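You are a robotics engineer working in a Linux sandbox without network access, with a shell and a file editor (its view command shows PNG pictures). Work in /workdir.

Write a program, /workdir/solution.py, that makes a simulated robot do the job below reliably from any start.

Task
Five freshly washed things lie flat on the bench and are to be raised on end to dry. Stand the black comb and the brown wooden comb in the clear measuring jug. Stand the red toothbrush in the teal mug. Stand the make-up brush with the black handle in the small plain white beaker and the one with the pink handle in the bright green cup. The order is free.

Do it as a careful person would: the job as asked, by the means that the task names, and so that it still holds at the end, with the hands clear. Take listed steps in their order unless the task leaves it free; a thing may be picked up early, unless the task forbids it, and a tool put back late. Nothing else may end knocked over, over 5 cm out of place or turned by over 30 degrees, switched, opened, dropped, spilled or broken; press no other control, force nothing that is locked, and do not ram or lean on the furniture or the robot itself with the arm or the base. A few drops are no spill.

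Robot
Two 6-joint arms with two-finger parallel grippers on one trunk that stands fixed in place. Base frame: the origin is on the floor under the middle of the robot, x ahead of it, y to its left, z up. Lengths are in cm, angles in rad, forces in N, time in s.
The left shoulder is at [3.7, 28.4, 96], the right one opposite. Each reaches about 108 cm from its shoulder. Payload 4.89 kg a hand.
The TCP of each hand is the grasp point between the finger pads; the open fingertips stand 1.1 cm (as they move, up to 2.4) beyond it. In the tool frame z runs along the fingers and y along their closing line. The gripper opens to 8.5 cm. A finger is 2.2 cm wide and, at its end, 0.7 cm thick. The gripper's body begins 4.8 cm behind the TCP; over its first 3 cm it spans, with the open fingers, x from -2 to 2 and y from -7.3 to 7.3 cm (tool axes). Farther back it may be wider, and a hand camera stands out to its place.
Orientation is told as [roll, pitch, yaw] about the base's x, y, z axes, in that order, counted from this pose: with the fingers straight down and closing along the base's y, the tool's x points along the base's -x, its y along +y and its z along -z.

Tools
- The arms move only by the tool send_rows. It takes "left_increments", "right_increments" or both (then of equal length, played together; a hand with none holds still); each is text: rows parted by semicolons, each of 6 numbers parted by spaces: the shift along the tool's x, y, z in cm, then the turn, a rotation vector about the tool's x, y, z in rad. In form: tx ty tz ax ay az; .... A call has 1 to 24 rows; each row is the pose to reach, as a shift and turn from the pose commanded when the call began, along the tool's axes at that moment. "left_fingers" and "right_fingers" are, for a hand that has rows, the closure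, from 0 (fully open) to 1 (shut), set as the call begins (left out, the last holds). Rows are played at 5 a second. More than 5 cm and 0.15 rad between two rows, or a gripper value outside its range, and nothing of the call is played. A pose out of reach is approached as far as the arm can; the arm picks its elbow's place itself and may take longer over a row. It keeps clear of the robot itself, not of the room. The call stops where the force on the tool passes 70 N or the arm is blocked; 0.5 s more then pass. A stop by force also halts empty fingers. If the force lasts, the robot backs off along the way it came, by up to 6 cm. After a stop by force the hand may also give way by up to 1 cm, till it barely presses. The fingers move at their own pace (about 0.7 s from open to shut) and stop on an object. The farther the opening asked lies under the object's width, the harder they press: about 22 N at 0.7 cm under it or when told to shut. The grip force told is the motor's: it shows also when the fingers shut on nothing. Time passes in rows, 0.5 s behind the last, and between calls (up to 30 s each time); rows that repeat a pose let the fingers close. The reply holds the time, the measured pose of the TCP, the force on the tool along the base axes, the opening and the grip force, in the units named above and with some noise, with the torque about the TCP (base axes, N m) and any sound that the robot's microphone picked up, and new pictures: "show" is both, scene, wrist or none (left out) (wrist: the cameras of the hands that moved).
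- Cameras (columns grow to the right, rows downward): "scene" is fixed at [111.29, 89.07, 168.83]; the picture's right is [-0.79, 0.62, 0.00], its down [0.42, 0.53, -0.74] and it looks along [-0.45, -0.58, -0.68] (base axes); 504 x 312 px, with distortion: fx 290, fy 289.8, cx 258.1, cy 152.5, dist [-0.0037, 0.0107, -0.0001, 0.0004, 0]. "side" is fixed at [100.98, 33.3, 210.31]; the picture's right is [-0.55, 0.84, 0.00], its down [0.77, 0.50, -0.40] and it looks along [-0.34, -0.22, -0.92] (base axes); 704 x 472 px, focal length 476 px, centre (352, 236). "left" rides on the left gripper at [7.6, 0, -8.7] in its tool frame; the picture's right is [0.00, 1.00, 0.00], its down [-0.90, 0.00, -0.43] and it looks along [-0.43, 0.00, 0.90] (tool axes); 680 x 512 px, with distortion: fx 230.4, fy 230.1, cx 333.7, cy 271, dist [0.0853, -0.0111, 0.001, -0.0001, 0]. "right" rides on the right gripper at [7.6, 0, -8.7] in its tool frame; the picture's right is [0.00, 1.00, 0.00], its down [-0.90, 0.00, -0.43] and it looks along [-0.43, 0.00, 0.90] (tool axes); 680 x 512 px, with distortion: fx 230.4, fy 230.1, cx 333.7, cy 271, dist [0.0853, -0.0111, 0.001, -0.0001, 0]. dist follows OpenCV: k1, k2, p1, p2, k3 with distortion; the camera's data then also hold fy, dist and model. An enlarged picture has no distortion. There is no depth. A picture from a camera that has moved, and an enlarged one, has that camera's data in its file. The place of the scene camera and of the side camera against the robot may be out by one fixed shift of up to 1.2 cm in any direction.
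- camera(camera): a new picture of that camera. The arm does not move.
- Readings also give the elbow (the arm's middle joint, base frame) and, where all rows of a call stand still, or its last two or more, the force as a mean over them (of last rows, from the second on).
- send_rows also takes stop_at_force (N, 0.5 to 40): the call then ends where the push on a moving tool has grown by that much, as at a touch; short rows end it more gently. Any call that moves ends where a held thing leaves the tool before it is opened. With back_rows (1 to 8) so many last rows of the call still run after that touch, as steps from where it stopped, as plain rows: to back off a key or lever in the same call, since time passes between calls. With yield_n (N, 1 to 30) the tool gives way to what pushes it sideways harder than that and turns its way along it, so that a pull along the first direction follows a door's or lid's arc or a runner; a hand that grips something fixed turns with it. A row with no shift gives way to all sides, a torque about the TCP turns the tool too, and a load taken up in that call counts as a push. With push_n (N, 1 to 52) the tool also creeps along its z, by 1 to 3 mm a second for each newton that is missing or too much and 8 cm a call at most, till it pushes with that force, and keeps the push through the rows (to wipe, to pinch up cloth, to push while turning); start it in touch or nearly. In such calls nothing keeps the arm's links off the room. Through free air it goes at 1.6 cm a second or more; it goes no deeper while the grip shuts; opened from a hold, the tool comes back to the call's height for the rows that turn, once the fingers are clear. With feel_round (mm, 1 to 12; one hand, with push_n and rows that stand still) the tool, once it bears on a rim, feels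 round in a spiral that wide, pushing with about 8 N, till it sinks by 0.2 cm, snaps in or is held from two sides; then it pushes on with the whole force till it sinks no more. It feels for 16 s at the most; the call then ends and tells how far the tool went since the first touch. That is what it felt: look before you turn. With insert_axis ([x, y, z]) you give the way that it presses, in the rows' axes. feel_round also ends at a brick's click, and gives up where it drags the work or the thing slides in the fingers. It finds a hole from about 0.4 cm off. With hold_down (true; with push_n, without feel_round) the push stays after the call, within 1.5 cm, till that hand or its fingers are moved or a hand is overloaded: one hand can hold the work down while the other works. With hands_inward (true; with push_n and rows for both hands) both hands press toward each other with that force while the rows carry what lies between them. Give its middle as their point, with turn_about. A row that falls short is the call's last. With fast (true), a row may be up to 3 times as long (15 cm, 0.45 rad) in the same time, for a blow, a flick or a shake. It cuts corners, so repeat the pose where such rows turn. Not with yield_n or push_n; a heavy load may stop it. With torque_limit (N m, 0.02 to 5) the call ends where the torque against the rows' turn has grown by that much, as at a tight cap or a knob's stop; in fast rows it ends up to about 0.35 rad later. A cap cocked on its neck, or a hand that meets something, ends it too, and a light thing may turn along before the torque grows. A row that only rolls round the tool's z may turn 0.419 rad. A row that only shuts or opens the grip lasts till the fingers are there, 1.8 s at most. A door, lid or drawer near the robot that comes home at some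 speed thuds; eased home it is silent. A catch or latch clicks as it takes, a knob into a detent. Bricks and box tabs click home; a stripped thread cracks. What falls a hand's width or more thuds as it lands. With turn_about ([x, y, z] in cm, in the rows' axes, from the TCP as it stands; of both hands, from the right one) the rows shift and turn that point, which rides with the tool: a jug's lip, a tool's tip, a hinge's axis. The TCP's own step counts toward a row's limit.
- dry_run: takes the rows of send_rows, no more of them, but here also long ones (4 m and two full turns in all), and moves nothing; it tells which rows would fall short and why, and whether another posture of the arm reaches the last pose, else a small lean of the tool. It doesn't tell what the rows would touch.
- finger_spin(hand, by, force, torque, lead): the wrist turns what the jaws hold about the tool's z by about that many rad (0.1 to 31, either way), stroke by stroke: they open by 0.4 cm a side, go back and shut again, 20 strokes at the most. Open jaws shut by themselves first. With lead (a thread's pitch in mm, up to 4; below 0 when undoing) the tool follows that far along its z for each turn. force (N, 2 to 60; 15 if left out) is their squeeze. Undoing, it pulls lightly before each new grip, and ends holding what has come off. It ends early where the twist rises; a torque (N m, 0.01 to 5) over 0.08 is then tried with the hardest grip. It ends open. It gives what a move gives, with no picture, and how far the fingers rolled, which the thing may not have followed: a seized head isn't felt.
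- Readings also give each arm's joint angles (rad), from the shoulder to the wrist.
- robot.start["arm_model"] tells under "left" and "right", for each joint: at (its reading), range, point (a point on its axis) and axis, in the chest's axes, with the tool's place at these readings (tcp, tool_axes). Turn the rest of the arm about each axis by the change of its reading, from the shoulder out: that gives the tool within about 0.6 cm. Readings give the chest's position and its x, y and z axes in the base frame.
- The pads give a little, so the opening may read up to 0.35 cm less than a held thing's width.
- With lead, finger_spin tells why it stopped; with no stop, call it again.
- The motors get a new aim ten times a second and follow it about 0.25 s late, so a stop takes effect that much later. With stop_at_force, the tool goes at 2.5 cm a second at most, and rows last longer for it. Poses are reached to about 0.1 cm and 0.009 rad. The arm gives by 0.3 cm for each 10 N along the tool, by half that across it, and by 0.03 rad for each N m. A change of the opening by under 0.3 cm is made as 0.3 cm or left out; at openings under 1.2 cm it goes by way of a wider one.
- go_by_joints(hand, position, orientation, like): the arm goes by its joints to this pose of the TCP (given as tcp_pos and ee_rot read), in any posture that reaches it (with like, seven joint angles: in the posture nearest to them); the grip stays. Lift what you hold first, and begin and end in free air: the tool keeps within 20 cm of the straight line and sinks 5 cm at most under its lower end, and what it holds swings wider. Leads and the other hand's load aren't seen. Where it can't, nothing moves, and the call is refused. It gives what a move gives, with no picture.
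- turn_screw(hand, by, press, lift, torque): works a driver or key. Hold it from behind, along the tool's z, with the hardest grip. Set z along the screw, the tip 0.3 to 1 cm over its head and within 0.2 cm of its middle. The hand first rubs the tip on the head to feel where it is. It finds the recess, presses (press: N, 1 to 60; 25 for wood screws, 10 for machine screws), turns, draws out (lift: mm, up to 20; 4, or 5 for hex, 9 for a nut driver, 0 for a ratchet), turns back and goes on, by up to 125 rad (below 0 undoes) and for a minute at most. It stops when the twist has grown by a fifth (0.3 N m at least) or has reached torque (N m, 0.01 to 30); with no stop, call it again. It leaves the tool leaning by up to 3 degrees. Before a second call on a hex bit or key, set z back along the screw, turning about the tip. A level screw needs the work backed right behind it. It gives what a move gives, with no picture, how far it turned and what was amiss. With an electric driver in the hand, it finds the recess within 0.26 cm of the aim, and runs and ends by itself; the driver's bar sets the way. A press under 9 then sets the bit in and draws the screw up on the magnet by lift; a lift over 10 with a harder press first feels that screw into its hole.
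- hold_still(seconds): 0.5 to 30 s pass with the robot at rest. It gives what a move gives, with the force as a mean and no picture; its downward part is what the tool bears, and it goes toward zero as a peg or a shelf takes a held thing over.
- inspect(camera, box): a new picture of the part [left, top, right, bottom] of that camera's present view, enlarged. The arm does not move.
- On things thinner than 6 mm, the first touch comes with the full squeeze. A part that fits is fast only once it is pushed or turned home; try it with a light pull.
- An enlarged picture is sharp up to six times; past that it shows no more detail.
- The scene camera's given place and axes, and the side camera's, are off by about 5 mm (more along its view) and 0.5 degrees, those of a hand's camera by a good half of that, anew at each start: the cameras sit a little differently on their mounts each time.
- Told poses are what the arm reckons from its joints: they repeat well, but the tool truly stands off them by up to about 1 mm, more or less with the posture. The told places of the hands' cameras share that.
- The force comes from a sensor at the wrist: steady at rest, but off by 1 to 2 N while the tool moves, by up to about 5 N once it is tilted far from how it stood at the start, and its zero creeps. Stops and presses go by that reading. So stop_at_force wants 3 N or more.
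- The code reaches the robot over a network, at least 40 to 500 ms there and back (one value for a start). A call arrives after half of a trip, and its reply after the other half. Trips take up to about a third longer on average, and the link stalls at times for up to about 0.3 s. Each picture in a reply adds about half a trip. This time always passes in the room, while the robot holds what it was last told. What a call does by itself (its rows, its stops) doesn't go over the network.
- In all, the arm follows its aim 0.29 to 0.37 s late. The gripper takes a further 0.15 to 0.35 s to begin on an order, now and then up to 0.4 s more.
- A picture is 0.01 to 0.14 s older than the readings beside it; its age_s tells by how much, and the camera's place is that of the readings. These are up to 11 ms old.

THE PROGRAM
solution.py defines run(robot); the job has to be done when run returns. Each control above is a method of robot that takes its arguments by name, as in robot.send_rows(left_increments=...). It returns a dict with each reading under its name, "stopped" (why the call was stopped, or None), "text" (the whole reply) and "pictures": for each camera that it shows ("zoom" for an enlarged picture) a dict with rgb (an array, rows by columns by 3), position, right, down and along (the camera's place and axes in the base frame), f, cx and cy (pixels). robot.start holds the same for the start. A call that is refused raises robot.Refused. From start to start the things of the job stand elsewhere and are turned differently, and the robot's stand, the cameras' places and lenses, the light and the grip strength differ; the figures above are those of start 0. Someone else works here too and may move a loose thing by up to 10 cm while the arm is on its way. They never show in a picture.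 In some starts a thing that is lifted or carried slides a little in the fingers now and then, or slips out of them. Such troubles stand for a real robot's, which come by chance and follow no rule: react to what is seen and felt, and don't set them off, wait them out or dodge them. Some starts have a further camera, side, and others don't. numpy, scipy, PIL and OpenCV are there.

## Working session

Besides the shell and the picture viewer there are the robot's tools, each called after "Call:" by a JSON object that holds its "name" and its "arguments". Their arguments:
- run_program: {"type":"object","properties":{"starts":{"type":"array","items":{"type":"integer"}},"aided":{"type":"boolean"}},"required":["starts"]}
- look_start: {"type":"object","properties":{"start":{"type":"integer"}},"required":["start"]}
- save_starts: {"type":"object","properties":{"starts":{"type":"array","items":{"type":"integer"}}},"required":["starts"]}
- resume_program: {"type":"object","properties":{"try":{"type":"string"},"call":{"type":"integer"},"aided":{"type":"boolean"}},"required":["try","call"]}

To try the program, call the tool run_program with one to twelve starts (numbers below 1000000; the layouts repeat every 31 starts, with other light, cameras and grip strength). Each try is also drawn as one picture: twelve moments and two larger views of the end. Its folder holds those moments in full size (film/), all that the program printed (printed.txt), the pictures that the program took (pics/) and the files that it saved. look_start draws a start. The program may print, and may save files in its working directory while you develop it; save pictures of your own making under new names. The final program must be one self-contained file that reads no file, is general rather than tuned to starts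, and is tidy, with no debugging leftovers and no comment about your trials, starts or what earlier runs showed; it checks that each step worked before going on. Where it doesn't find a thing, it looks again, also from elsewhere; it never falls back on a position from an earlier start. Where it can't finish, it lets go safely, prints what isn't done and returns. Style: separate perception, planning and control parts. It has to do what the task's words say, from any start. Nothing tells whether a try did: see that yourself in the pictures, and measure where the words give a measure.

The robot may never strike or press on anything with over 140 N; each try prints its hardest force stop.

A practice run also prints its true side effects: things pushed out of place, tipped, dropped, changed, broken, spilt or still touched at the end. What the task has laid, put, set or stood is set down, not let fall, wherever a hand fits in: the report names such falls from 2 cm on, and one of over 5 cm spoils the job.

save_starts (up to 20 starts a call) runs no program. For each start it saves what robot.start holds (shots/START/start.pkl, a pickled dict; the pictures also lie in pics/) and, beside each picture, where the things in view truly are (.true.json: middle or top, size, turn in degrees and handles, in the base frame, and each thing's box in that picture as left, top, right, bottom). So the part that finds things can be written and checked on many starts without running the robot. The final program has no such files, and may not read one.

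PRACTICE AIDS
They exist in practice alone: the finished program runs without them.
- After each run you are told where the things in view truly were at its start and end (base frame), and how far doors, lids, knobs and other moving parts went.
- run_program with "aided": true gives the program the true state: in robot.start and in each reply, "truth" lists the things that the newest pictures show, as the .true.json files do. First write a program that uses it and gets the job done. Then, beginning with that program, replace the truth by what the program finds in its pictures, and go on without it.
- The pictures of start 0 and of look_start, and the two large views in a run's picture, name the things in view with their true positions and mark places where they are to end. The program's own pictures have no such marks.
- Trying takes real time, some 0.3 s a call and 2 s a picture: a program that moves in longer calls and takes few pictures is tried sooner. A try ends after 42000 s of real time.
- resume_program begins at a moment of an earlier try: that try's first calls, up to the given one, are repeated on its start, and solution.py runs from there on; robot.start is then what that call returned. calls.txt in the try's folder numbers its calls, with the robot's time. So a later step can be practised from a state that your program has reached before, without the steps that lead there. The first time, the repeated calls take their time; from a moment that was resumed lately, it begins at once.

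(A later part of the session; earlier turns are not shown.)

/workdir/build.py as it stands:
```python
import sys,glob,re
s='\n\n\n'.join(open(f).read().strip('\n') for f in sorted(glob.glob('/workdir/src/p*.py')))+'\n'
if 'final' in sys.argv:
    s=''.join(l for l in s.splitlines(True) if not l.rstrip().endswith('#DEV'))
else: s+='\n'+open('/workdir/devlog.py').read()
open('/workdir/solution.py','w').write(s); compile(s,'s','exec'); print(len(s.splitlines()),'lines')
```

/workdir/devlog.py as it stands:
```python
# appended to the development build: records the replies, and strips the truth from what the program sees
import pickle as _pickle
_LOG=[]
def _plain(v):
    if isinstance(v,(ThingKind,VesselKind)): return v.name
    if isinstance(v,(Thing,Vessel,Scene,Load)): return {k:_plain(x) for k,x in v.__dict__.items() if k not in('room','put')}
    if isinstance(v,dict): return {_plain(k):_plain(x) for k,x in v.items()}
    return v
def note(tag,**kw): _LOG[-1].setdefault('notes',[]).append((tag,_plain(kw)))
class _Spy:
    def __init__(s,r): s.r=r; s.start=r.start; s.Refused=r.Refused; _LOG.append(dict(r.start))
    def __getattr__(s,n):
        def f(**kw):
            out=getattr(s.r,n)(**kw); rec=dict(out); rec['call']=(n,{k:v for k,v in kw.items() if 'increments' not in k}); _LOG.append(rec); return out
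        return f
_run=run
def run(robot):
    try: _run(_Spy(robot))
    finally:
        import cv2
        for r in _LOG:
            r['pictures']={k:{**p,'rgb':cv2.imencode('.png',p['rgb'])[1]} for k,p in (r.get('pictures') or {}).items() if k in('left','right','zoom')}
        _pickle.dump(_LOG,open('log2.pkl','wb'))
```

```bash
cd /workdir && cat src/p3_planning.py src/p4_control.py
```

```text
# ======================================================================================
# Planning
# ======================================================================================

ROLL_LIMIT = 2.9            # of the last joint, either way
TILT_LIMIT = np.radians(68)  # of the tool from straight down
FAR = 5.0                   # gaps beyond this do not matter
UNMAPPED = 3.5              # by so much a thin or wood-coloured rim may stand out of the clutter's map
HOVER = 9.0                 # how far back along the fingers a grasp is begun
JAW_PLAY = 1.7              # how much wider than a thing the jaws stand open
OVER_RIM = 2.5              # how high over the rim a foot waits before it goes in
DETOUR = 9.0                # the cost of laying a thing down elsewhere to take it anew
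ROOMY, CRAMPED = 2.0, 9.0   # the crowding of a way that is well clear, and of one that is not taken
AWKWARD = 16.0              # a plan that costs more than this is put off
HOPELESS = 40.0             # a plan that costs more than this is not carried out
BEST_LEAN = 0.48            # of the fingers over the head of a thing that is to be stood up


class Arm:
    """One arm with its elbow up; its measures come from the robot's own model."""

    def __init__(self, start, hand):
        model = start["arm_model"][hand]
        base, _, _, elbow, wrist, fork, flange, tcp = np.array([*model["point"], model["tcp"]])
        _, across, _, _, _, link, pointing = np.array(model["axis"])
        self.base = base + start["chest position"]
        self.upper = np.linalg.norm(np.cross(elbow - base, across))
        self.fore = np.linalg.norm(wrist - elbow)
        self.offset = (fork - base) @ across
        self.link = abs((flange - fork) @ link)
        self.hand = abs((tcp - fork) @ pointing)

    def wrist(self, positions, pointing):
        """The wrist's centre and the directions of the shoulder's axis and of the wrist's link."""
        centre = positions - self.hand * pointing
        x, y, _ = np.moveaxis(centre - self.base, -1, 0)
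        bearing = np.arctan2(y, x) - np.arcsin(self.offset / np.maximum(np.hypot(x, y), 20))
        across = heading(bearing + np.pi / 2)
        return centre, across, unit(np.cross(pointing, across))

    def span(self, positions, pointing):
        """The line from the shoulder to the forearm's end."""
        centre, across, link = self.wrist(positions, pointing)
        return centre - self.link * link - self.offset * across - self.base

    def slack(self, poses):
        """How much farther the arm could stretch."""
        return self.upper + self.fore - np.linalg.norm(self.span(poses[..., :3, 3], poses[..., :3, 2]), axis=-1)

    def roll(self, poses):
        link = self.wrist(poses[..., :3, 3], poses[..., :3, 2])[2]
        return np.arctan2((link * poses[..., :3, 1]).sum(-1), -(link * poses[..., :3, 0]).sum(-1))

    def poses(self, positions, pointing, roll):
        """Tool poses from the fingers' direction and the last joint's angle."""
        link = self.wrist(positions, pointing)[2]
        x = -(np.cos(roll)[..., None] * link + np.sin(roll)[..., None] * np.cross(pointing, link))
        return frame(positions, np.stack([x, np.cross(pointing, x), pointing], -1))

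    def within_reach(self, poses):
        """The poses, drawn level toward the shoulder where the arm would be stretched out."""
        span = self.span(poses[..., :3, 3], poses[..., :3, 2])
        most = np.sqrt(np.maximum((self.upper + self.fore - 0.7) ** 2 - span[..., 2:] ** 2, 0))
        level = span * [1, 1, 0]
        return shifted(poses, -unit(level) * np.maximum(np.linalg.norm(level, axis=-1, keepdims=True) - most, 0))

    def strain(self, poses):
        """A cost that rises steeply toward the ends of the arm's range."""
        tilt = np.arccos(np.clip(-poses[..., 2, 2], -1, 1))
        margins = [self.slack(poses) - 0.5, (ROLL_LIMIT - abs(self.roll(poses))) / 0.08, (TILT_LIMIT - tilt) / 0.15]
        return sum(np.where(margin < 0, 1e3, 3 * np.exp(-abs(margin))) for margin in margins)

    def spheres(self, poses):
        """Spheres that fill the arm, from the shoulder to the wrist."""
        pointing = poses[..., :3, 2]
        centre, across, link = self.wrist(poses[..., :3, 3], pointing)
        span = self.span(poses[..., :3, 3], pointing)
        length = np.linalg.norm(span, axis=-1, keepdims=True)
        along = np.minimum((length ** 2 + self.upper ** 2 - self.fore ** 2) / (2 * length), self.upper)
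        elbow = self.base + unit(span) * along + np.cross(unit(span), across) * np.sqrt(self.upper ** 2 - along ** 2)
        end, fork = self.base + span, centre - self.link * link
        return np.concatenate([chain(self.base + self.offset * across, elbow + self.offset * across, 6.5, 6),
                               chain(elbow, end, 4.5, 9), chain(end - 0.15 * (fork - end), fork, 4.4, 4),
                               chain(fork - 2 * link, centre, 4.4, 4),
                               chain(centre - 2 * pointing, centre + 7 * pointing, 4.3, 3)], -2)


def body_spheres(arm, pose, opening):
    """Spheres that fill an arm and its hand."""
    return np.vstack([arm.spheres(pose), carried(pose, hand_spheres(opening))])


def wall_distance(vessel, points):
    """How far points lie from a vessel's wall."""
    kind = vessel.kind
    radius = np.linalg.norm(points[..., :2] - vessel.centre[:2], axis=-1) - kind.base + kind.wall / 2
    rise, flare = points[..., 2] - vessel.centre[2], kind.rim - kind.base
    share = np.clip((radius * flare + rise * kind.height) / (flare ** 2 + kind.height ** 2), 0, 1)
    return np.hypot(radius - share * flare, rise - share * kind.height) - kind.wall / 2


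class Obstacles:
    """Everything that a hand, its arm and its load have to keep clear of."""

    def __init__(self, scene, but=None, more=()):
        self.scene = scene
        self.groups = [vessel.fittings() for vessel in scene.vessels.values() if vessel.handles]
        self.groups += [thing.spheres() for thing in scene.things.values() if thing.kind is not but]
        self.groups += list(more)

    def gaps(self, spheres):
        """The least gap of each set of spheres (..., n, 4) to what has a known shape."""
        centres, radii = spheres[..., :3], spheres[..., 3]
        gaps = np.full(radii.shape, FAR)
        for vessel in self.scene.vessels.values():
            gaps = np.minimum(gaps, wall_distance(vessel, centres) - radii)
        for group in self.groups:
            low, high = (group[:, :3] - group[:, 3:]).min(0), (group[:, :3] + group[:, 3:]).max(0)
            near = np.maximum(low - centres, centres - high).max(-1) < gaps + radii
            gaps[near] = np.minimum(gaps[near], (cdist(centres[near], group[:, :3]) - group[:, 3]).min(1) - radii[near])
        return gaps.min(-1)

    def crowding(self, spheres, grounded=False):
        """A cost of being near things. The clutter's shape is only roughly known, so it counts softly."""
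        cost = 10 * np.exp(-self.gaps(spheres) / 0.6)
        cost += 6 * np.exp(-np.minimum((self.scene.clutter(spheres[..., :3]) - spheres[..., 3]).min(-1), FAR) / 0.8)
        if not grounded:
            cost += 10 * np.exp(-((spheres[..., 2] - spheres[..., 3]).min(-1) - self.scene.height) / 0.4)
        return cost

    def wariness(self, poses):
        """A cost of going again where a hand has bumped into something or shut on nothing."""
        knuckles = backed(poses, 4)[..., :3, 3]
        return sum((15 * np.exp(-(np.linalg.norm(knuckles - backed(bump, 4)[:3, 3], axis=-1) / 2.5) ** 2)
                    for bump in self.scene.bumps), np.zeros(poses.shape[:-2]))

    def cost(self, arm, poses, opening, load=None, load_weight=1.0):
        """The crowding of each tool pose."""
        cost = self.crowding(carried(poses, pad_spheres(opening)), grounded=True)
        for spheres in (carried(poses, gripper_spheres(opening)), carried(poses, CAMERA_SPHERES), arm.spheres(poses)):
            cost += self.crowding(spheres)
        if load:
            cost += load_weight * self.crowding(carried(poses, load.spheres()), grounded=True)
        return cost


def route(obstacles, arm, start, goal, opening, load=None):
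    """A path of tool poses that goes up, across and down, as low as is well clear; and its crowding."""
    ends = np.array([start, goal])
    share = np.r_[np.zeros(8), np.linspace(0, 1, 40), np.ones(8)]
    lifted = np.r_[np.linspace(0, 1, 8, endpoint=False), np.ones(40), np.linspace(1, 0, 9)[1:]]
    blend = np.c_[1 - share, share]
    direct, pointing, roll = blend @ ends[:, :3, 3], unit(blend @ ends[:, :3, 2]), blend @ arm.roll(ends)
    options = []
    for extra in (None, 0, 4, 8, 13, 19, 26):
        rise = 0 if extra is None else lifted * (ends[:, 2, 3].max() + extra - direct[:, 2])
        path = arm.within_reach(arm.poses(direct + np.multiply.outer(rise, UP), pointing, roll))
        path[[0, -1]] = ends
        crowding = obstacles.cost(arm, path, opening, load)
        added = np.max(crowding - np.where(share < 0.5, crowding[0], crowding[-1]) * (1 - lifted))
        options.append((10 * added + 0.1 * np.max(rise) + crowding.mean(), added, path))
        if added < 0.1:
            break
    _, added, path = min(options, key=lambda option: option[0])
    return path, added


def backed(poses, distance):
    """The poses drawn back along the fingers."""
    return shifted(poses, -distance * poses[..., :3, 2])


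# ---- Where to put a thing ------------------------------------------------------------

@dataclass
class Goal:
    """A pose, or a stack of poses, to bring a thing to: down from entry above it, then across by press."""
    pose: np.ndarray
    press: np.ndarray
    cost: np.ndarray
    entry: float

    def __getitem__(self, index):
        return Goal(self.pose[index], self.press[index], self.cost[index], self.entry)

    def tool(self, load, height=None):
        """The tool's pose at the goal or, given a height, on the way down to it."""
        face = np.diag([1.0, -1, -1, 1]) if load.hold[2, 2] > 0 else np.eye(4)
        tool = self.pose @ face @ np.linalg.inv(load.hold)
        return tool if height is None else shifted(tool, height * UP - self.press)


def standing_goals(kind, vessel):
    """Ways to lean a thing on a vessel's rim, steeply enough for its foot not to skid."""
    shape = vessel.kind
    spins = [0] if kind.flat else [0, -0.4, 0.4, -0.8, 0.8]
    bearing, lean, spin, gap = combos(compass(15), np.radians([10, 13, 16, 19]), spins, [0.2, 0.9]).T
    out, depth = heading(bearing), shape.height - shape.floor
    foot = shape.rim - shape.wall - 0.8 - depth * np.tan(lean)
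    poses = leaning_poses(kind, vessel, np.c_[out[:, :2] * foot[:, None], bearing, spin, gap])
    cost = 3 * gap + (spin / 0.6) ** 2 + 15 * abs(lean - np.radians(11))
    return Goal(poses, out * (np.maximum(foot, 0.6) * (gap < 0.5))[:, None], cost, depth + OVER_RIM)


def lying_goals(obstacles, arms, kind, place):
    """Ways to lay a thing flat near a place: in the open, off the bench's edge, handy for standing it up next."""
    scene = obstacles.scene
    x, y, angle = combos(np.arange(-32, 33, 4), np.arange(-32, 33, 4), compass(30)).T
    rows = np.c_[x + place[0], y + place[1], 0 * x + scene.height + kind.level + 0.1, angle, 0 * x + kind.slope]
    poses = lying_poses(kind, rows, 1)
    margin = inset(scene.outline, transform(poses, np.array([[0, 0, 0], [kind.length, 0, 0]]))).min(1)
    good = margin > 4
    head = kind.grips[0]
    room = np.vstack([chain([0, 0, 0], [kind.length, 0, 0], 2.5, 8), chain([head + 4, -5, 9], [head + 4, 5, 9], 4, 3)])
    around = carried(poses[good], room)
    cost = obstacles.crowding(around, grounded=True)
    cost += 5 * ramp((scene.clutter(around[..., :3]) - around[..., 3]).min(-1), UNMAPPED + 1, 0)
    cost += (0.06 * np.hypot(x, y) + 10 * np.exp(-margin.clip(0) / 5))[good]
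    grasps = poses[good] @ frame([head, 0, 1], turn([0, BEST_LEAN, 0]) @ TOOL_DOWN)
    mouth = frame(scene.vessels[kind.vessel].mouth, TOOL_DOWN)
    cost += np.min([arm.strain(grasps) + max(-arm.slack(mouth) - 8, 0) for arm in arms.values()], 0).clip(0, 12)
    return Goal(poses[good], np.zeros((good.sum(), 3)), cost, 3.0)[np.argsort(cost)[:300]]


def plan_placing(obstacles, arm, load, goals):
    """The best of the goals for a held thing, with its whole cost; or None."""
    def strain(goals):
        return np.max([arm.strain(goals.tool(load, height)) for height in (None, goals.entry)], 0) \
            + arm.strain(arm.within_reach(backed(goals.tool(load), HOVER)))

    def crowding_there(goals):
        down = np.array([goals.tool(load, height) for height in np.linspace(0, goals.entry, 7)])
        return obstacles.cost(arm, goals.tool(load), load.width + JAW_PLAY) + obstacles.wariness(down).max(0) / 2

    def crowding_on_the_way(goals):
        down = np.array([goals.tool(load, height) for height in np.linspace(0, goals.entry, 5)])
        away = np.array([backed(goals.tool(load), distance) for distance in (3, 6, HOVER)])
        return obstacles.cost(arm, down, load.width, load, 0.3).max(0) \
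            + obstacles.cost(arm, away, load.width + JAW_PLAY).max(0)

    for added, kept in ((strain, 300), (crowding_there, 40), (crowding_on_the_way, 1)):
        if not len(goals.cost):
            return None
        goals = replace(goals, cost=goals.cost + added(goals))
        goals = goals[np.argsort(goals.cost)[:min(kept, (goals.cost < HOPELESS).sum())]]
    return goals[0] if len(goals.cost) else None


# ---- How to take a thing -------------------------------------------------------------

def grasp_styles(thing, for_standing):
    """Rows of (grip's place, lean over the head, roll about the thing, camera's turn), and a cost of each."""
    kind, upright = thing.kind, abs(thing.pose[2, 0]) > 0.6
    if for_standing:
        grips, leans = kind.grips, [0, 12, 20, 28, 36, 44]
    else:
        pad = np.array([-1.3, 0, 1.3])
        grips = [x for x in np.arange(1.5, kind.length - 1.4, 1.5) if np.ptp(kind.width(x + pad)) < 0.4]
        leans = [-45, -30, -15, 0, 15, 30, 45]
    if upright:     # only its head may stand out of a vessel
        grips, rolls = [*grips, kind.length - 1.8], [0, 180] if kind.flat else np.arange(-180, 180, 30)
    else:
        rolls = np.arange(-kind.roll, kind.roll + 1, 6)
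    rows = combos(grips, np.radians(leans), np.radians(rolls), [0, np.pi])
    grip, lean, roll, camera = rows.T
    cost = 0 if upright else (roll / 0.17) ** 2
    if for_standing:
        return rows, cost + ((lean - BEST_LEAN) / 0.3) ** 2 + 2.5 * (camera > 0)
    return rows, cost + (lean / 0.6) ** 2 + ((grip - kind.length / 2) / 5) ** 2


def grasp_poses(thing, styles, floor):
    """Tool poses that pinch a thing across its width, with the pads as far round it as the floor allows."""
    kind, (grip, lean, roll, camera) = thing.kind, styles.T
    along = thing.pose[:3, 0]
    side = thing.pose[:3, 1] * (1 if thing.pose[2, 2] > 0 else -1) if kind.flat else unit(np.cross(UP, along))
    axes = np.stack([along, side, np.cross(along, side)], -1) @ turn(roll[:, None] * [1, 0, 0]) \
        @ turn(lean[:, None] * [0, 1, 0]) @ TOOL_DOWN @ turn(camera[:, None] * UP)
    width = kind.width(grip)
    overhang = abs(axes[:, 2, 0]) * PAD_HALF_WIDTH + abs(axes[:, 2, 1]) * ((width + JAW_PLAY) / 2 + PAD_THICKNESS)
    depth = np.minimum((thing.point(grip)[:, 2] - floor - overhang) / np.maximum(-axes[:, 2, 2], 0.1), 1.0)
    half = PAD_HALF_WIDTH / np.cos(lean)
    covered = np.clip((depth + 0.2) / np.maximum(abs(np.sin(lean)), 1e-3), -half, half)
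    centres = thing.point(grip + np.sign(lean) * (covered - half) / 2)
    centres += np.outer(np.mean(kind.edges(grip), 0), thing.pose[:3, 1])
    return frame(centres - axes[:, :, 2] * (fingertip(width) - depth)[:, None], axes)


def lowest_pad(tool, opening):
    corners = combos([-1, 1], [-1, 1], [1]) * [PAD_HALF_WIDTH, opening / 2 + PAD_THICKNESS, fingertip(opening)]
    return transform(tool, corners)[:, 2].min()


def pinched(hand, thing, tool, grip):
    """The load that a thing makes once the pads have centred it between them."""
    kind, hold = thing.kind, np.linalg.inv(tool) @ thing.pose
    along = unit(hold[:3, 0] * [1, 0, 1])
    across = np.array([0, np.sign(hold[1, 1] if kind.flat else -along[0]), 0])
    foot = (hold[:3, 3] + grip * hold[:3, 0]) * [1, 0, 1] - grip * along - np.mean(kind.edges(grip)) * across
    axes = np.stack([along, across, np.cross(along, across)], -1)
    return Load(hand, kind, frame(foot, axes), float(kind.width(grip)))


@dataclass
class Plan:
    hand: str
    style: np.ndarray       # a row of grasp_styles
    for_standing: bool      # else the thing is only moved to a place with more room
    cost: float

    @property
    def grip(self):
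        return self.style[0]

    def grasp(self, thing, floor):
        return grasp_poses(thing, self.style[None], floor)[0]


def plan_grasp(obstacles, arms, thing, goals, for_standing):
    """The hand and grasp that serve best both to take a thing and to bring it to a goal, or None."""
    floor = obstacles.scene.height
    styles, liking = grasp_styles(thing, for_standing)
    tools, widths = grasp_poses(thing, styles, floor), thing.kind.width(styles[:, 0])
    stages = np.array([backed(tools, distance) for distance in (0, 3, 6, HOVER)])
    liking += obstacles.wariness(stages).max(0)
    if holder := obstacles.scene.holder(thing):     # the pads must not take the rim along
        liking[thing.point(styles[:, 0])[:, 2] < holder.mouth[2] + 2 * PAD_HALF_WIDTH] = HOPELESS
    plans = []
    for hand, arm in arms.items():
        cost = liking + arm.strain(stages[:2]).max(0) + 1e3 * (abs(arm.roll(stages[-1])) > ROLL_LIMIT)
        for width in np.unique(widths[cost < HOPELESS]):
            these = (widths == width) & (cost < HOPELESS)
            cost[these] += obstacles.cost(arm, arm.within_reach(stages[:, these]), width + JAW_PLAY).max(0)
        plans += [Plan(hand, styles[i], for_standing, cost[i]) for i in np.flatnonzero(cost < HOPELESS)]
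    best = None
    for plan in sorted(plans, key=lambda plan: plan.cost)[:24]:
        if best and plan.cost + goals.cost.min() + 1 > best.cost:
            break
        load = pinched(plan.hand, thing, plan.grasp(thing, floor), plan.grip)
        goal = plan_placing(obstacles, arms[plan.hand], load, goals)
        if goal and plan.cost + goal.cost < (best.cost if best else HOPELESS):
            best = replace(plan, cost=plan.cost + goal.cost)
    return best


def plan_move(scene, arms, kind, detours):
    """The best way to go on with a thing: straight to its vessel, or first to a place with more room."""
    thing, obstacles = scene.things[kind], Obstacles(scene, kind)
    direct = plan_grasp(obstacles, arms, thing, standing_goals(kind, scene.vessels[kind.vessel]), True)
    margin = DETOUR * (1 + detours)
    if direct and direct.cost < margin + 3:
        return direct
    detour = plan_grasp(obstacles, arms, thing, lying_goals(obstacles, arms, kind, thing.middle), False)
    return detour if not direct or (detour and detour.cost + margin < direct.cost) else direct


# ---- Where to feel and look from -----------------------------------------------------

def plan_probe(obstacles, arm, opening):
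    """A tool pose whose pads rest on a bare and roomy part of the bench."""
    scene = obstacles.scene
    places = level_grid(3.0, scene.height + fingertip(opening)).reshape(-1, 3)
    poses = frame(places[inset(scene.outline, places) > 5], TOOL_DOWN)
    poses = poses[arm.slack(poses) > 3]
    aside = abs(poses[:, 1, 3] - arm.base[1])
    return poses[np.argmin(obstacles.cost(arm, poses, opening) + arm.strain(poses) + 0.002 * aside)]


def plan_looks(obstacles, arm, target, screens, eyes=(), facing=UP * 0):
    """A few roomy tool poses, each after its cost, whose camera sees a point past the screening spheres.

    They keep away from eyes that have looked already, and look along the line of facing if they can.
    """
    bearing, pitch, distance, roll = combos(compass(20), np.radians([38, 52, 66, 80]),
                                            [28, 35, 43], [-1.5, 0, 1.5]).T
    sight = heading(bearing) * np.cos(pitch)[:, None] - UP * np.sin(pitch)[:, None]
    eye = target - distance[:, None] * sight
    poses = arm.poses(eye - CAMERA_PLACE[2] * sight, sight, roll)
    poses = shifted(poses, eye - transform(poses, CAMERA_PLACE[None])[:, 0])
    cost = arm.strain(poses) + ((pitch - 0.95) / 0.4) ** 2 + (distance - 28) / 8 + 0.2 * abs(roll)
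    cost += 6 * (np.linalg.norm(facing) - abs(sight @ facing)) + np.maximum(abs(eye[:, 1] - arm.base[1]) - 55, 0) / 4
    for used in eyes:
        cost += 12 * np.exp(-(np.linalg.norm(eye - used, axis=1) / 16) ** 2)
    good = np.argsort(cost)[:200]
    poses, cost = poses[good], cost[good]
    for spheres in (carried(poses, hand_spheres(JAW_MAX)), arm.spheres(poses)):
        cost += obstacles.crowding(spheres + [0, 0, 0, 2.5])
    if len(screens):
        lines = chain(eye[good], target - 7 * sight[good], 0, 12)[..., :3]
        gaps = (cdist(lines.reshape(-1, 3), screens[:, :3]) - screens[:, 3]).reshape(len(good), -1).min(1)
        cost += 6 * ramp(gaps, 5, 0)
    return [(cost[i], poses[i]) for i in peaks(eye[good], -cost, 5, 8.0) if cost[i] < HOPELESS]

# ======================================================================================
# Control
# ======================================================================================

MOST_ROWS = 24
SETTLING_ROWS = 2
TURN_PER_CM = 0.03          # a turn of this many rad takes as long as a shift of 1 cm
FREE, LADEN, CAREFUL, CREEP = 3.4, 2.2, 0.5, 0.08   # paces, in cm per row
BUMP, TOUCH = 7.0, 4.0      # forces that end a careful move and a feeling move


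class Setback(Exception):
    """A step did not work out."""


class Blocked(Setback):
    """A hand did not get where it was to go."""


def paced(path, pace):
    """A path's poses, one for each row of the given pace, with a gentle start and end."""
    turns = Rotation.from_matrix(path[:, :3, :3])
    steps = np.maximum(np.linalg.norm(np.diff(path[:, :3, 3], axis=0), axis=1),
                       (turns[:-1].inv() * turns[1:]).magnitude() / TURN_PER_CM)
    marks = np.r_[0, np.cumsum(steps + 1e-6)]
    weights = np.r_[0.5, np.ones(int(marks[-1] / pace)), 0.5]
    at = np.minimum(marks[-1] * np.cumsum(weights) / weights.sum(), marks[-1])
    positions = np.stack([np.interp(at, marks, path[:, axis, 3]) for axis in range(3)], -1)
    return frame(positions, Slerp(marks, turns)(at).as_matrix())


class Hands:
    """Plays paths of tool poses on the robot and keeps its newest reading."""

    def __init__(self, robot):
        self.robot, self.reading = robot, robot.start

    def pose(self, hand):
        return tool_pose(self.reading, hand)

    def opening(self, hand):
        return float(np.clip(self.reading[hand + "_grip_width"], 0, JAW_MAX))

    def pictures(self, hands):
        self.play({hand: self.pose(hand)[None] for hand in hands}, show="wrist")
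        return self.reading

    def play(self, poses, **options):
        for hand, path in poses.items():
            local = np.linalg.inv(self.pose(hand)) @ path
            rows = np.c_[local[:, :3, 3], Rotation.from_matrix(local[:, :3, :3]).as_rotvec()]
            options[hand + "_increments"] = "; ".join(" ".join(f"{value:.4f}" for value in row) for row in rows)
        try:
            self.reading = self.robot.send_rows(**options)
        except self.robot.Refused as refusal:
            raise Blocked(f"a move was refused: {refusal}") from refusal

    def follow(self, paths, pace, **options):
        """Move hands through their poses, together; tell whether they got through without a stop."""
        paths = {hand: paced(np.array([self.pose(hand), *path]), pace) for hand, path in paths.items()}
        count = max(map(len, paths.values()))
        for rows in np.array_split(np.arange(count), -(-count // (MOST_ROWS - SETTLING_ROWS))):
            rows = np.r_[rows, [rows[-1]] * SETTLING_ROWS]
            self.play({hand: path[np.minimum(rows, len(path) - 1)] for hand, path in paths.items()}, **options)
            if self.reading["stopped"] or any(self.distance(hand, path[min(rows[-1], len(path) - 1)]) > 1.5
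                                              for hand, path in paths.items()):
                return False
        return True

    def distance(self, hand, pose):
        return float(np.linalg.norm(self.pose(hand)[:3, 3] - pose[:3, 3]))

    def is_at(self, hand, pose):
        return self.distance(hand, pose) < 0.3 and np.allclose(self.pose(hand)[:3, :3], pose[:3, :3], atol=0.02)

    def move(self, hand, pose, pace, **options):
        return self.follow({hand: [pose]}, pace, **options)

    def set_jaws(self, hand, opening):
        if abs(self.opening(hand) - opening) > 0.25:
            self.play({hand: np.array([self.pose(hand)] * 5)}, **{hand + "_fingers": 1 - opening / JAW_MAX})
```

```bash
cd /workdir && cat src/p5_job.py
```

```text
# ======================================================================================
# The job
# ======================================================================================

def look_pose(x, y, z, tilt=0.0, yaw=0.0):
    return frame([x, y, z], turn([0, -tilt, 0]) @ turn(yaw * UP) @ TOOL_DOWN)


SURVEY = (
    {"left": look_pose(68, 10, 120), "right": look_pose(68, -62, 120)},
    {"left": look_pose(68, 36, 120), "right": look_pose(68, -36, 120)},
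    {"left": look_pose(68, 62, 120), "right": look_pose(68, -10, 120)},
    {"left": look_pose(89, 52, 116, 0.35, -1.57), "right": look_pose(86, -11, 116, 0.4, 1.57)},
    {"left": look_pose(87, 15, 116, 0.4, -1.57), "right": look_pose(89, -48, 116, 0.35, 1.57)},
)
PARKED = {"left": look_pose(55, 58, 122), "right": look_pose(55, -58, 122)}
ALOFT = 112.0               # from this height on a hand is over all that stands in the job
MOST_TRIES = 8              # for each thing
TRIES_IN_A_ROW = 2          # after so many the other things have their turn
MOST_LOOKS = 4              # for each approach
MOST_SEARCHES = 2           # for each thing or vessel


def other(hand):
    return HANDS[1 - HANDS.index(hand)]


class Job:
    def __init__(self, robot):
        self.hands = Hands(robot)
        self.arms = {hand: Arm(robot.start, hand) for hand in HANDS}
        self.mounts = {}        # of the cameras
        self.scene = None
        self.load = None
        self.felt = False       # whether a hand has felt for the bench's height
        self.strayed = set()    # vessels that were noticed away from their places
        self.tries = Counter()  # to stand each thing
        self.searches = Counter()   # of the whole bench, for each thing or vessel

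    # ---- Getting about ----

    def body(self, hand):
        return body_spheres(self.arms[hand], self.hands.pose(hand), self.hands.opening(hand))

    def load_of(self, hand):
        return self.load if self.load and self.load.hand == hand else None

    def bulk(self, hand, pose):
        """Spheres that fill an arm, its hand and its load at a pose."""
        body, load = body_spheres(self.arms[hand], pose, self.hands.opening(hand)), self.load_of(hand)
        return np.vstack([body, carried(pose, load.spheres())]) if load else body

    def obstacles(self, hand, others=()):
        """What a hand has to keep clear of; the other hand counts where it is and at the given poses."""
        poses = [self.hands.pose(other(hand)), *others]
        return Obstacles(self.scene, None, [self.bulk(other(hand), pose) + [0, 0, 0, 3.0] for pose in poses])

    def way(self, hand, goal):
        """A hand's path to a goal, and its crowding."""
        start, opening = self.hands.pose(hand), self.hands.opening(hand)
        return route(self.obstacles(hand), self.arms[hand], start, goal, opening, self.load_of(hand))

    def travel(self, hand, goal, limit=CRAMPED):
        if self.hands.is_at(hand, goal):
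            return
        path, crowding = self.way(hand, goal)
        if crowding > 2: print('  crowded way', hand, round(crowding, 1), limit)  #DEV
        if crowding > limit:
            raise Blocked(f"the {hand} hand has no clear way")
        arrived = self.hands.follow({hand: path}, LADEN if self.load_of(hand) else FREE)
        self.check_grip()
        if not arrived:
            print('  held up', hand, self.hands.reading['stopped'], [l[:150] for l in self.hands.reading['text'].split('\n') if 'short' in l])  #DEV
            raise Blocked(f"the {hand} hand was held up on its way")

    def go_looking(self, options):
        """Bring a hand to the cheapest of the (cost, pose, hand) options that it has a roomy way to; give that hand."""
        for _, pose, hand in sorted(options, key=lambda option: option[0]):
            with suppress(Blocked):
                self.hands.set_jaws(hand, JAW_MAX)
                self.travel(hand, pose, ROOMY)
                return hand
        return None

    def feel(self, hand, poses, pace=CAREFUL, force=BUMP):
        """Move with a light touch; tell whether the hand got through."""
        arrived = self.hands.follow({hand: poses}, pace, stop_at_force=force)
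        self.check_grip()
        if not arrived and force >= BUMP:
            print('  bump', hand, self.hands.pose(hand)[:3, 3].round(1), round(self.hands.distance(hand, poses[-1]), 1))  #DEV
            self.scene.bumps.append(self.hands.pose(hand))
        return arrived

    def check_grip(self):
        load = self.load
        if load:
            self.scene.places[load.kind] = Thing(load.kind, self.hands.pose(load.hand) @ load.hold).middle
            if self.hands.opening(load.hand) < min(0.5 * load.width, 0.25):
                self.load = None
                note('slip', hand=load.hand, kind=load.kind)  #DEV
                raise Setback("it slipped out of the fingers")

    def withdraw(self, hand):
        """Draw an empty hand back along its fingers."""
        pose = self.hands.pose(hand)
        self.hands.move(hand, self.arms[hand].within_reach(backed(pose, 2.5)), CAREFUL)
        self.hands.move(hand, self.arms[hand].within_reach(backed(pose, HOVER)), LADEN)

    def park(self):
        """Bring both hands straight up and then aside."""
        for hand in sorted(HANDS, key=lambda hand: self.hands.distance(hand, PARKED[hand])):
            pose = self.hands.pose(hand)
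            with suppress(Blocked):
                self.travel(hand, self.arms[hand].within_reach(shifted(pose, max(ALOFT - pose[2, 3], 0) * UP)))
            self.travel(hand, PARKED[hand])
            self.hands.set_jaws(hand, JAW_MAX)

    # ---- Looking ----

    def look(self, *hands):
        reading = self.hands.pictures(hands)
        note('look', hands=hands, scene=self.scene, load=self.load)  #DEV
        self.check_grip()
        views = [View(reading, hand, self.mounts[hand]) for hand in hands]
        for view, hand in zip(views, hands):
            view.mask(self.body(other(hand)), 0.2)
        return views

    def look_around(self, place, hands=HANDS, count=3):
        """Near views of a place from several sides, taken by whichever of the given hands gets there best."""
        views = []
        for _ in range(count):
            eyes = [view.eye for view in views]
            hand = self.go_looking([(*look, hand) for hand in hands for look in plan_looks(
                self.obstacles(hand), self.arms[hand], place, self.body(other(hand)), eyes)])
            views += self.look(hand) if hand else []
        return views

    def sweep(self):
        """Views of the whole bench from above."""
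        readings = [] if self.mounts else [self.hands.reading]
        for poses in SURVEY:
            self.hands.follow({hand: [pose] for hand, pose in poses.items()}, FREE)
            readings.append(self.hands.pictures(HANDS))
            note('sweep')  #DEV
        self.hands.follow({hand: [pose] for hand, pose in PARKED.items()}, FREE)
        self.mounts = self.mounts or {hand: camera_mount(readings, hand) for hand in HANDS}
        return [View(reading, hand, self.mounts[hand]) for reading in readings[-len(SURVEY):] for hand in HANDS]

    def survey(self):
        """Find all vessels and things anew."""
        if self.scene:
            self.park()
        views = self.sweep()
        if not self.scene:
            height = bench_height(views)
            self.scene = Scene(height, bench_outline(views, height))
        scene = self.scene
        scene.take_in(views)
        scene.map_clutter(views)
        print('survey', round(scene.height, 2), [round(v.score, 2) for v in scene.vessels.values()], [(k.name[:7], round(t.score, 2), int(scene.stands(k))) for k, t in scene.things.items()])  #DEV
        if scene.missing():
            self.search(views)
            scene.map_clutter(views)

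    def search(self, views):
        """Look from nearer for what is missing: round the place where it last was, then all over the bench."""
        scene = self.scene
        for kind in scene.missing():
            if kind in scene.places:
                place = scene.places[kind] * [1, 1, 0] + scene.height * UP
                scene.seek_fallen(self.look_around(place + 3 * UP) or views, kind, place)
                print('  fallen', kind.name, kind in scene.things and (round(scene.things[kind].score, 2), scene.things[kind].middle.round(1), scene.things[kind].pose[:3, 0].round(2)))  #DEV
                self.park()
        if any(self.searches[kind] < MOST_SEARCHES for kind in scene.missing()):
            self.searches.update(scene.missing())
            for place in scene.spread():
                views = views + self.look_around(place, count=2)
                self.park()
            scene.take_in(views, scene.missing())

    def feel_bench(self, hand="right", opening=3.0):
        """Correct the height of the bench by a light touch on a bare part of it."""
        hands, scene, self.felt = self.hands, self.scene, True
        pose = plan_probe(self.obstacles(hand), self.arms[hand], opening)
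        hands.set_jaws(hand, opening)
        self.travel(hand, shifted(pose, 3 * UP))
        self.feel(hand, [shifted(pose, UP)])
        # A first stop may be a false one, so the touch is made twice.
        if not any([self.feel(hand, [shifted(pose, -1.5 * UP)], CREEP, TOUCH) for _ in range(2)]):
            print('  probe', pose[:2, 3], round(lowest_pad(hands.pose(hand), hands.opening(hand)) + PAD_GIVE, 2))  #DEV
            scene.raise_by(lowest_pad(hands.pose(hand), hands.opening(hand)) + PAD_GIVE - scene.height)
        self.withdraw(hand)

    def mind_vessels(self, views):
        """Break off a step if the views plainly show that a vessel has been moved."""
        for kind, vessel in self.scene.vessels.items():
            found = kind not in self.strayed and best_of([vessel_near(views, vessel)], VESSEL_PLAINLY_SEEN)
            if found and found.offset(vessel) > 2.5:
                self.strayed.add(kind)
                self.scene.vessels[kind] = replace(found, handles=vessel.handles)
                raise Setback(f"the {kind.name} has been moved")

    def sight(self, hand, thing):
        """Where a thing is now, as a hand's camera shows it."""
        scene, views = self.scene, self.look(hand)
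        self.mind_vessels(views)
        seen = scene.seek_near(views, thing)
        if not seen:
            raise Setback("it is no longer where it was")
        if seen.offset(thing) > 0.8 or seen.score < 0.7: print('  sight', round(seen.score, 2), round(seen.offset(thing), 1))  #DEV
        return seen

    # ---- Taking ----

    def approach(self, kind, detours):
        """Bring a hand's open pads round a thing, following it if it is moved; give the plan."""
        hands, scene = self.hands, self.scene
        for attempt in range(MOST_LOOKS):
            thing, plan = scene.things[kind], plan_move(scene, self.arms, kind, detours)
            if not plan or (plan.cost > AWKWARD and self.tries[kind] <= TRIES_IN_A_ROW):
                raise Setback("no hand can get at it well")
            if plan.cost > 12 or not plan.for_standing: print('  plan', kind.name, plan.hand, plan.style.round(2), plan.for_standing, round(plan.cost))  #DEV
            hand = plan.hand
            self.travel(other(hand), PARKED[other(hand)])
            hands.set_jaws(hand, kind.width(plan.grip) + JAW_PLAY)
            self.travel(hand, self.arms[hand].within_reach(backed(plan.grasp(thing, scene.height), HOVER)))
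            seen = self.sight(hand, thing)
            if seen.offset(thing) > 1.5:
                continue
            grasp = plan.grasp(seen, scene.height)
            hands.move(hand, backed(grasp, 4), LADEN)
            try:
                if self.feel(hand, [shifted(grasp, UP)]) and self.sight(hand, seen).offset(seen) < 1.2 \
                        and self.touch_down(plan, kind, 0.3 + 0.2 * attempt):
                    return plan
            except Setback:
                self.withdraw(hand)
                raise
            self.withdraw(hand)
        raise Setback("the hand did not get round it")

    def touch_down(self, plan, kind, allowance):
        """Lower the pads until they rest beside a thing; tell whether they got deep enough round it."""
        hands, scene, hand = self.hands, self.scene, plan.hand
        grasp = plan.grasp(scene.things[kind], scene.height)
        on_bench = lowest_pad(grasp, hands.opening(hand)) < scene.height + 0.4
        hands.move(hand, shifted(grasp, 0.5 * UP), CAREFUL)
        for _ in range(2):
            self.feel(hand, [shifted(grasp, -0.7 * on_bench * UP)], CREEP, TOUCH)
            rise = lowest_pad(hands.pose(hand), hands.opening(hand)) + PAD_GIVE - scene.height  #DEV
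            self.log += f" t{rise:+.2f}"  #DEV
            if hands.pose(hand)[2, 3] < grasp[2, 3] + allowance:
                if on_bench:
                    hands.move(hand, shifted(hands.pose(hand), 0.14 * UP), CREEP)
                return True
        scene.bumps.append(hands.pose(hand))
        return False

    def take(self, kind, detours):
        """Pinch a thing and lift it clear; give the plan."""
        hands, scene = self.hands, self.scene
        plan = self.approach(kind, detours)
        hand = plan.hand
        hands.set_jaws(hand, 0)
        thing, pose = scene.things[kind], hands.pose(hand)
        load = pinched(hand, thing, pose, plan.grip)
        if not max(0.25, load.width - 0.7) < hands.opening(hand) < load.width + 0.7:
            print('  width', hands.opening(hand))  #DEV
            scene.bumps.append(pose)
            hands.set_jaws(hand, load.width + JAW_PLAY)
            self.withdraw(hand)
            raise Setback("the fingers missed it")
        self.load = load
        del scene.things[kind]
        scene.put.discard(kind)
        self.feel(hand, [shifted(pose, 1.5 * UP)])
        if holder := scene.holder(thing):
            self.feel(hand, [shifted(pose, (holder.kind.height + OVER_RIM) * UP)])
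        self.travel(hand, self.arms[hand].within_reach(shifted(hands.pose(hand), 3 * UP)))
        return plan

    # ---- Putting ----

    def post_watcher(self, goal):
        """Bring the idle hand's camera to where it sees the held thing go to its goal."""
        hand, watcher = self.load.hand, other(self.load.hand)
        over, there = goal.tool(self.load, goal.entry), goal.tool(self.load)
        poses = [*self.way(hand, over)[0][::3], over, there, backed(there, HOVER)]
        screens = np.vstack([body_spheres(self.arms[hand], pose, self.load.width) for pose in poses[-3:]])
        target = goal.pose[:3, 3] + (goal.entry - 1) * UP
        looks = plan_looks(self.obstacles(watcher, poses), self.arms[watcher], target, screens, facing=over[:3, 1])
        if not looks or looks[0][0] > 10: print('  watcher', looks and round(looks[0][0], 1))  #DEV
        self.go_looking([(*look, watcher) for look in looks])

    def hold_is_steady(self, views):
        """Tell whether the held thing still sits in the fingers as was thought; if not, note how it does."""
        load, tool = self.load, self.hands.pose(self.load.hand)
        seen = best_of([refit_held(views, load, tool, self.scene.vessels.values())], HELD_SEEN)
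        self.log += f" h{seen.score if seen else 0:.2f} {seen.offset(Thing(load.kind, tool @ load.hold)) if seen else 0:.1f}"  #DEV
        if not seen or seen.offset(Thing(load.kind, tool @ load.hold)) < 1.0:
            return True
        self.load = replace(load, hold=np.linalg.inv(tool) @ seen.pose)
        return False

    def vessel_is_there(self, views, trusted):
        """Tell whether the held thing's vessel stands where it did; if it does not show, whether it is trusted to."""
        load = self.load
        vessel = self.scene.vessels[load.kind.vessel]
        for view in views:
            view.mask(carried(self.hands.pose(load.hand), load.spheres()), 0.3)
        found = vessel_near(views, vessel)
        self.log += f" v{found.score if found else 0:.2f} {found.offset(vessel) if found else 0:.1f}"  #DEV
        return found.offset(vessel) < 1.2 if found else trusted

    def refind_vessel(self):
        kind = self.load.kind.vessel
        vessel = self.scene.vessels[kind]
        views = self.look_around(vessel.centre + vessel.kind.height / 2 * UP, [other(self.load.hand)])
        self.scene.seek_vessel(views, kind)
        if kind not in self.scene.vessels:
            self.scene.vessels[kind] = vessel
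            raise Setback(f"the {kind.name} is no longer where it was")
        print('  vessel moved', (self.scene.vessels[kind].centre - vessel.centre).round(1), self.scene.vessels[kind].score)  #DEV

    def lower(self, goal, views, trusted):
        """Lower the held thing to its goal while its vessel stays in place; tell whether it got there."""
        hand, tool = self.load.hand, partial(goal.tool, self.load)
        if not (self.vessel_is_there(views, trusted) and self.feel(hand, [tool(goal.entry - OVER_RIM - 2)])):
            return False
        if not self.vessel_is_there(self.look(*HANDS), trusted):
            return False
        if not self.feel(hand, [tool(0.8)]):
            return self.hands.distance(hand, tool(0.8)) < 1.2
        self.feel(hand, [shifted(tool(), 0.5 * UP)])
        self.feel(hand, [tool()], CREEP, TOUCH)
        return True

    def insert(self):
        """Bring the held thing over its vessel and down to the floor, watching both."""
        hand, kind, refound = self.load.hand, self.load.kind, False
        for _ in range(MOST_LOOKS):
            goals = standing_goals(kind, self.scene.vessels[kind.vessel])
            goal = plan_placing(Obstacles(self.scene), self.arms[hand], self.load, goals)
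            if not goal:
                raise Setback("it cannot be stood up as it is held")
            self.post_watcher(goal)
            over = goal.tool(self.load, goal.entry)
            try:
                self.travel(hand, over, ROOMY)
            except Blocked:
                self.travel(other(hand), PARKED[other(hand)])
                self.travel(hand, over)
                self.post_watcher(goal)
            views = self.look(*HANDS)
            if self.hold_is_steady(views):
                if self.lower(goal, views, refound):
                    return
                self.feel(hand, [over])
                self.refind_vessel()
                refound = True
        raise Setback("it did not go in")

    def let_go(self):
        load, self.load = self.load, None
        self.scene.things[load.kind] = Thing(load.kind, self.hands.pose(load.hand) @ load.hold)
        self.hands.set_jaws(load.hand, load.width + JAW_PLAY)
        self.withdraw(load.hand)

    def lay_down(self):
        """Put the held thing flat on a free part of the bench."""
        load, hand = self.load, self.load.hand
        self.travel(other(hand), PARKED[other(hand)])
        obstacles = self.obstacles(hand)
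        goals = lying_goals(obstacles, self.arms, load.kind, self.scene.places[load.kind])
        goal = plan_placing(obstacles, self.arms[hand], load, goals)
        if not goal:
            raise Setback("there is no room to lay it down")
        self.travel(hand, goal.tool(load, goal.entry))
        if self.feel(hand, [goal.tool(load, 0.8)]):
            self.feel(hand, [goal.tool(load, -0.2)], CREEP, TOUCH)
        self.let_go()
        self.scene.things[load.kind].score = 1.0

    def stand(self, kind):
        """Stand one thing in its vessel, and see that it stands."""
        scene, detours = self.scene, 0
        self.log = kind.name[:7]  #DEV
        while not self.take(kind, detours).for_standing:
            self.lay_down()
            detours += 1
            if detours > 2:
                raise Setback("it cannot be taken near its head")
        self.insert()
        self.let_go()
        scene.put.add(kind)
        if not scene.seek_standing(self.look(*HANDS), kind):
            raise Setback("it does not show in its vessel")
        print(self.log, 'st %.2f' % scene.things[kind].score)  #DEV

    def free_hands(self):
        """Get rid of a load gently: on a free place if that can be done, else on whatever is under it."""
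        if self.load:
            with suppress(Setback):
                self.lay_down()
        if self.load:
            pose = self.hands.pose(self.load.hand)
            down = shifted(pose, (self.scene.height - pose[2, 3]) * UP)
            self.hands.move(self.load.hand, down, CAREFUL, stop_at_force=TOUCH)
            self.let_go()

    def next_thing(self):
        """The thing whose turn it is, or None. One that has fallen into a vessel comes first."""
        scene = self.scene
        waiting = [kind for kind in THINGS if kind in scene.things and kind.vessel in scene.vessels
                   and not scene.stands(kind) and self.tries[kind] < MOST_TRIES]
        return min(waiting, default=None,
                   key=lambda kind: (not scene.holder(scene.things[kind]), self.tries[kind] // TRIES_IN_A_ROW))

    def work(self):
        """Stand up what can be stood up, until a survey finds nothing more to do."""
        for _ in range(2 * MOST_TRIES * len(THINGS)):
            try:
                self.free_hands()
                self.survey()
                if not self.next_thing():
                    return
                if not self.felt:
                    self.feel_bench()
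                while kind := self.next_thing():
                    self.tries[kind] += 1
                    self.stand(kind)
            except Setback as setback:
                print(getattr(self, 'log', ''))  #DEV
                print(f"Setback: {setback}. Looking at the bench again.")

    def finish(self):
        """Leave the hands empty and clear; give the things that were not seen standing."""
        if not self.scene:
            return THINGS
        for step in (self.free_hands, self.park):
            try:
                step()
            except Setback as setback:
                print(f"The hands may not be clear: {setback}.")
        return [kind for kind in THINGS if not self.scene.stands(kind)]


def run(robot):
    job = Job(robot)
    try:
        job.work()
    except Exception as error:      # whatever has gone wrong, the hands still have to be emptied
        import traceback; traceback.print_exc()  #DEV
        print(f"The work was broken off: {error!r}.")
    undone = job.finish()
    for kind in undone:
        print(f"Not done: the {kind.name} is not seen standing in the {kind.vessel.name}.")
    if not undone:
        print("All five things are seen standing in their vessels.")
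```

```bash
cd /workdir && python3 build.py && cat faults.py >> solution.py
```

```text
2063 lines
```

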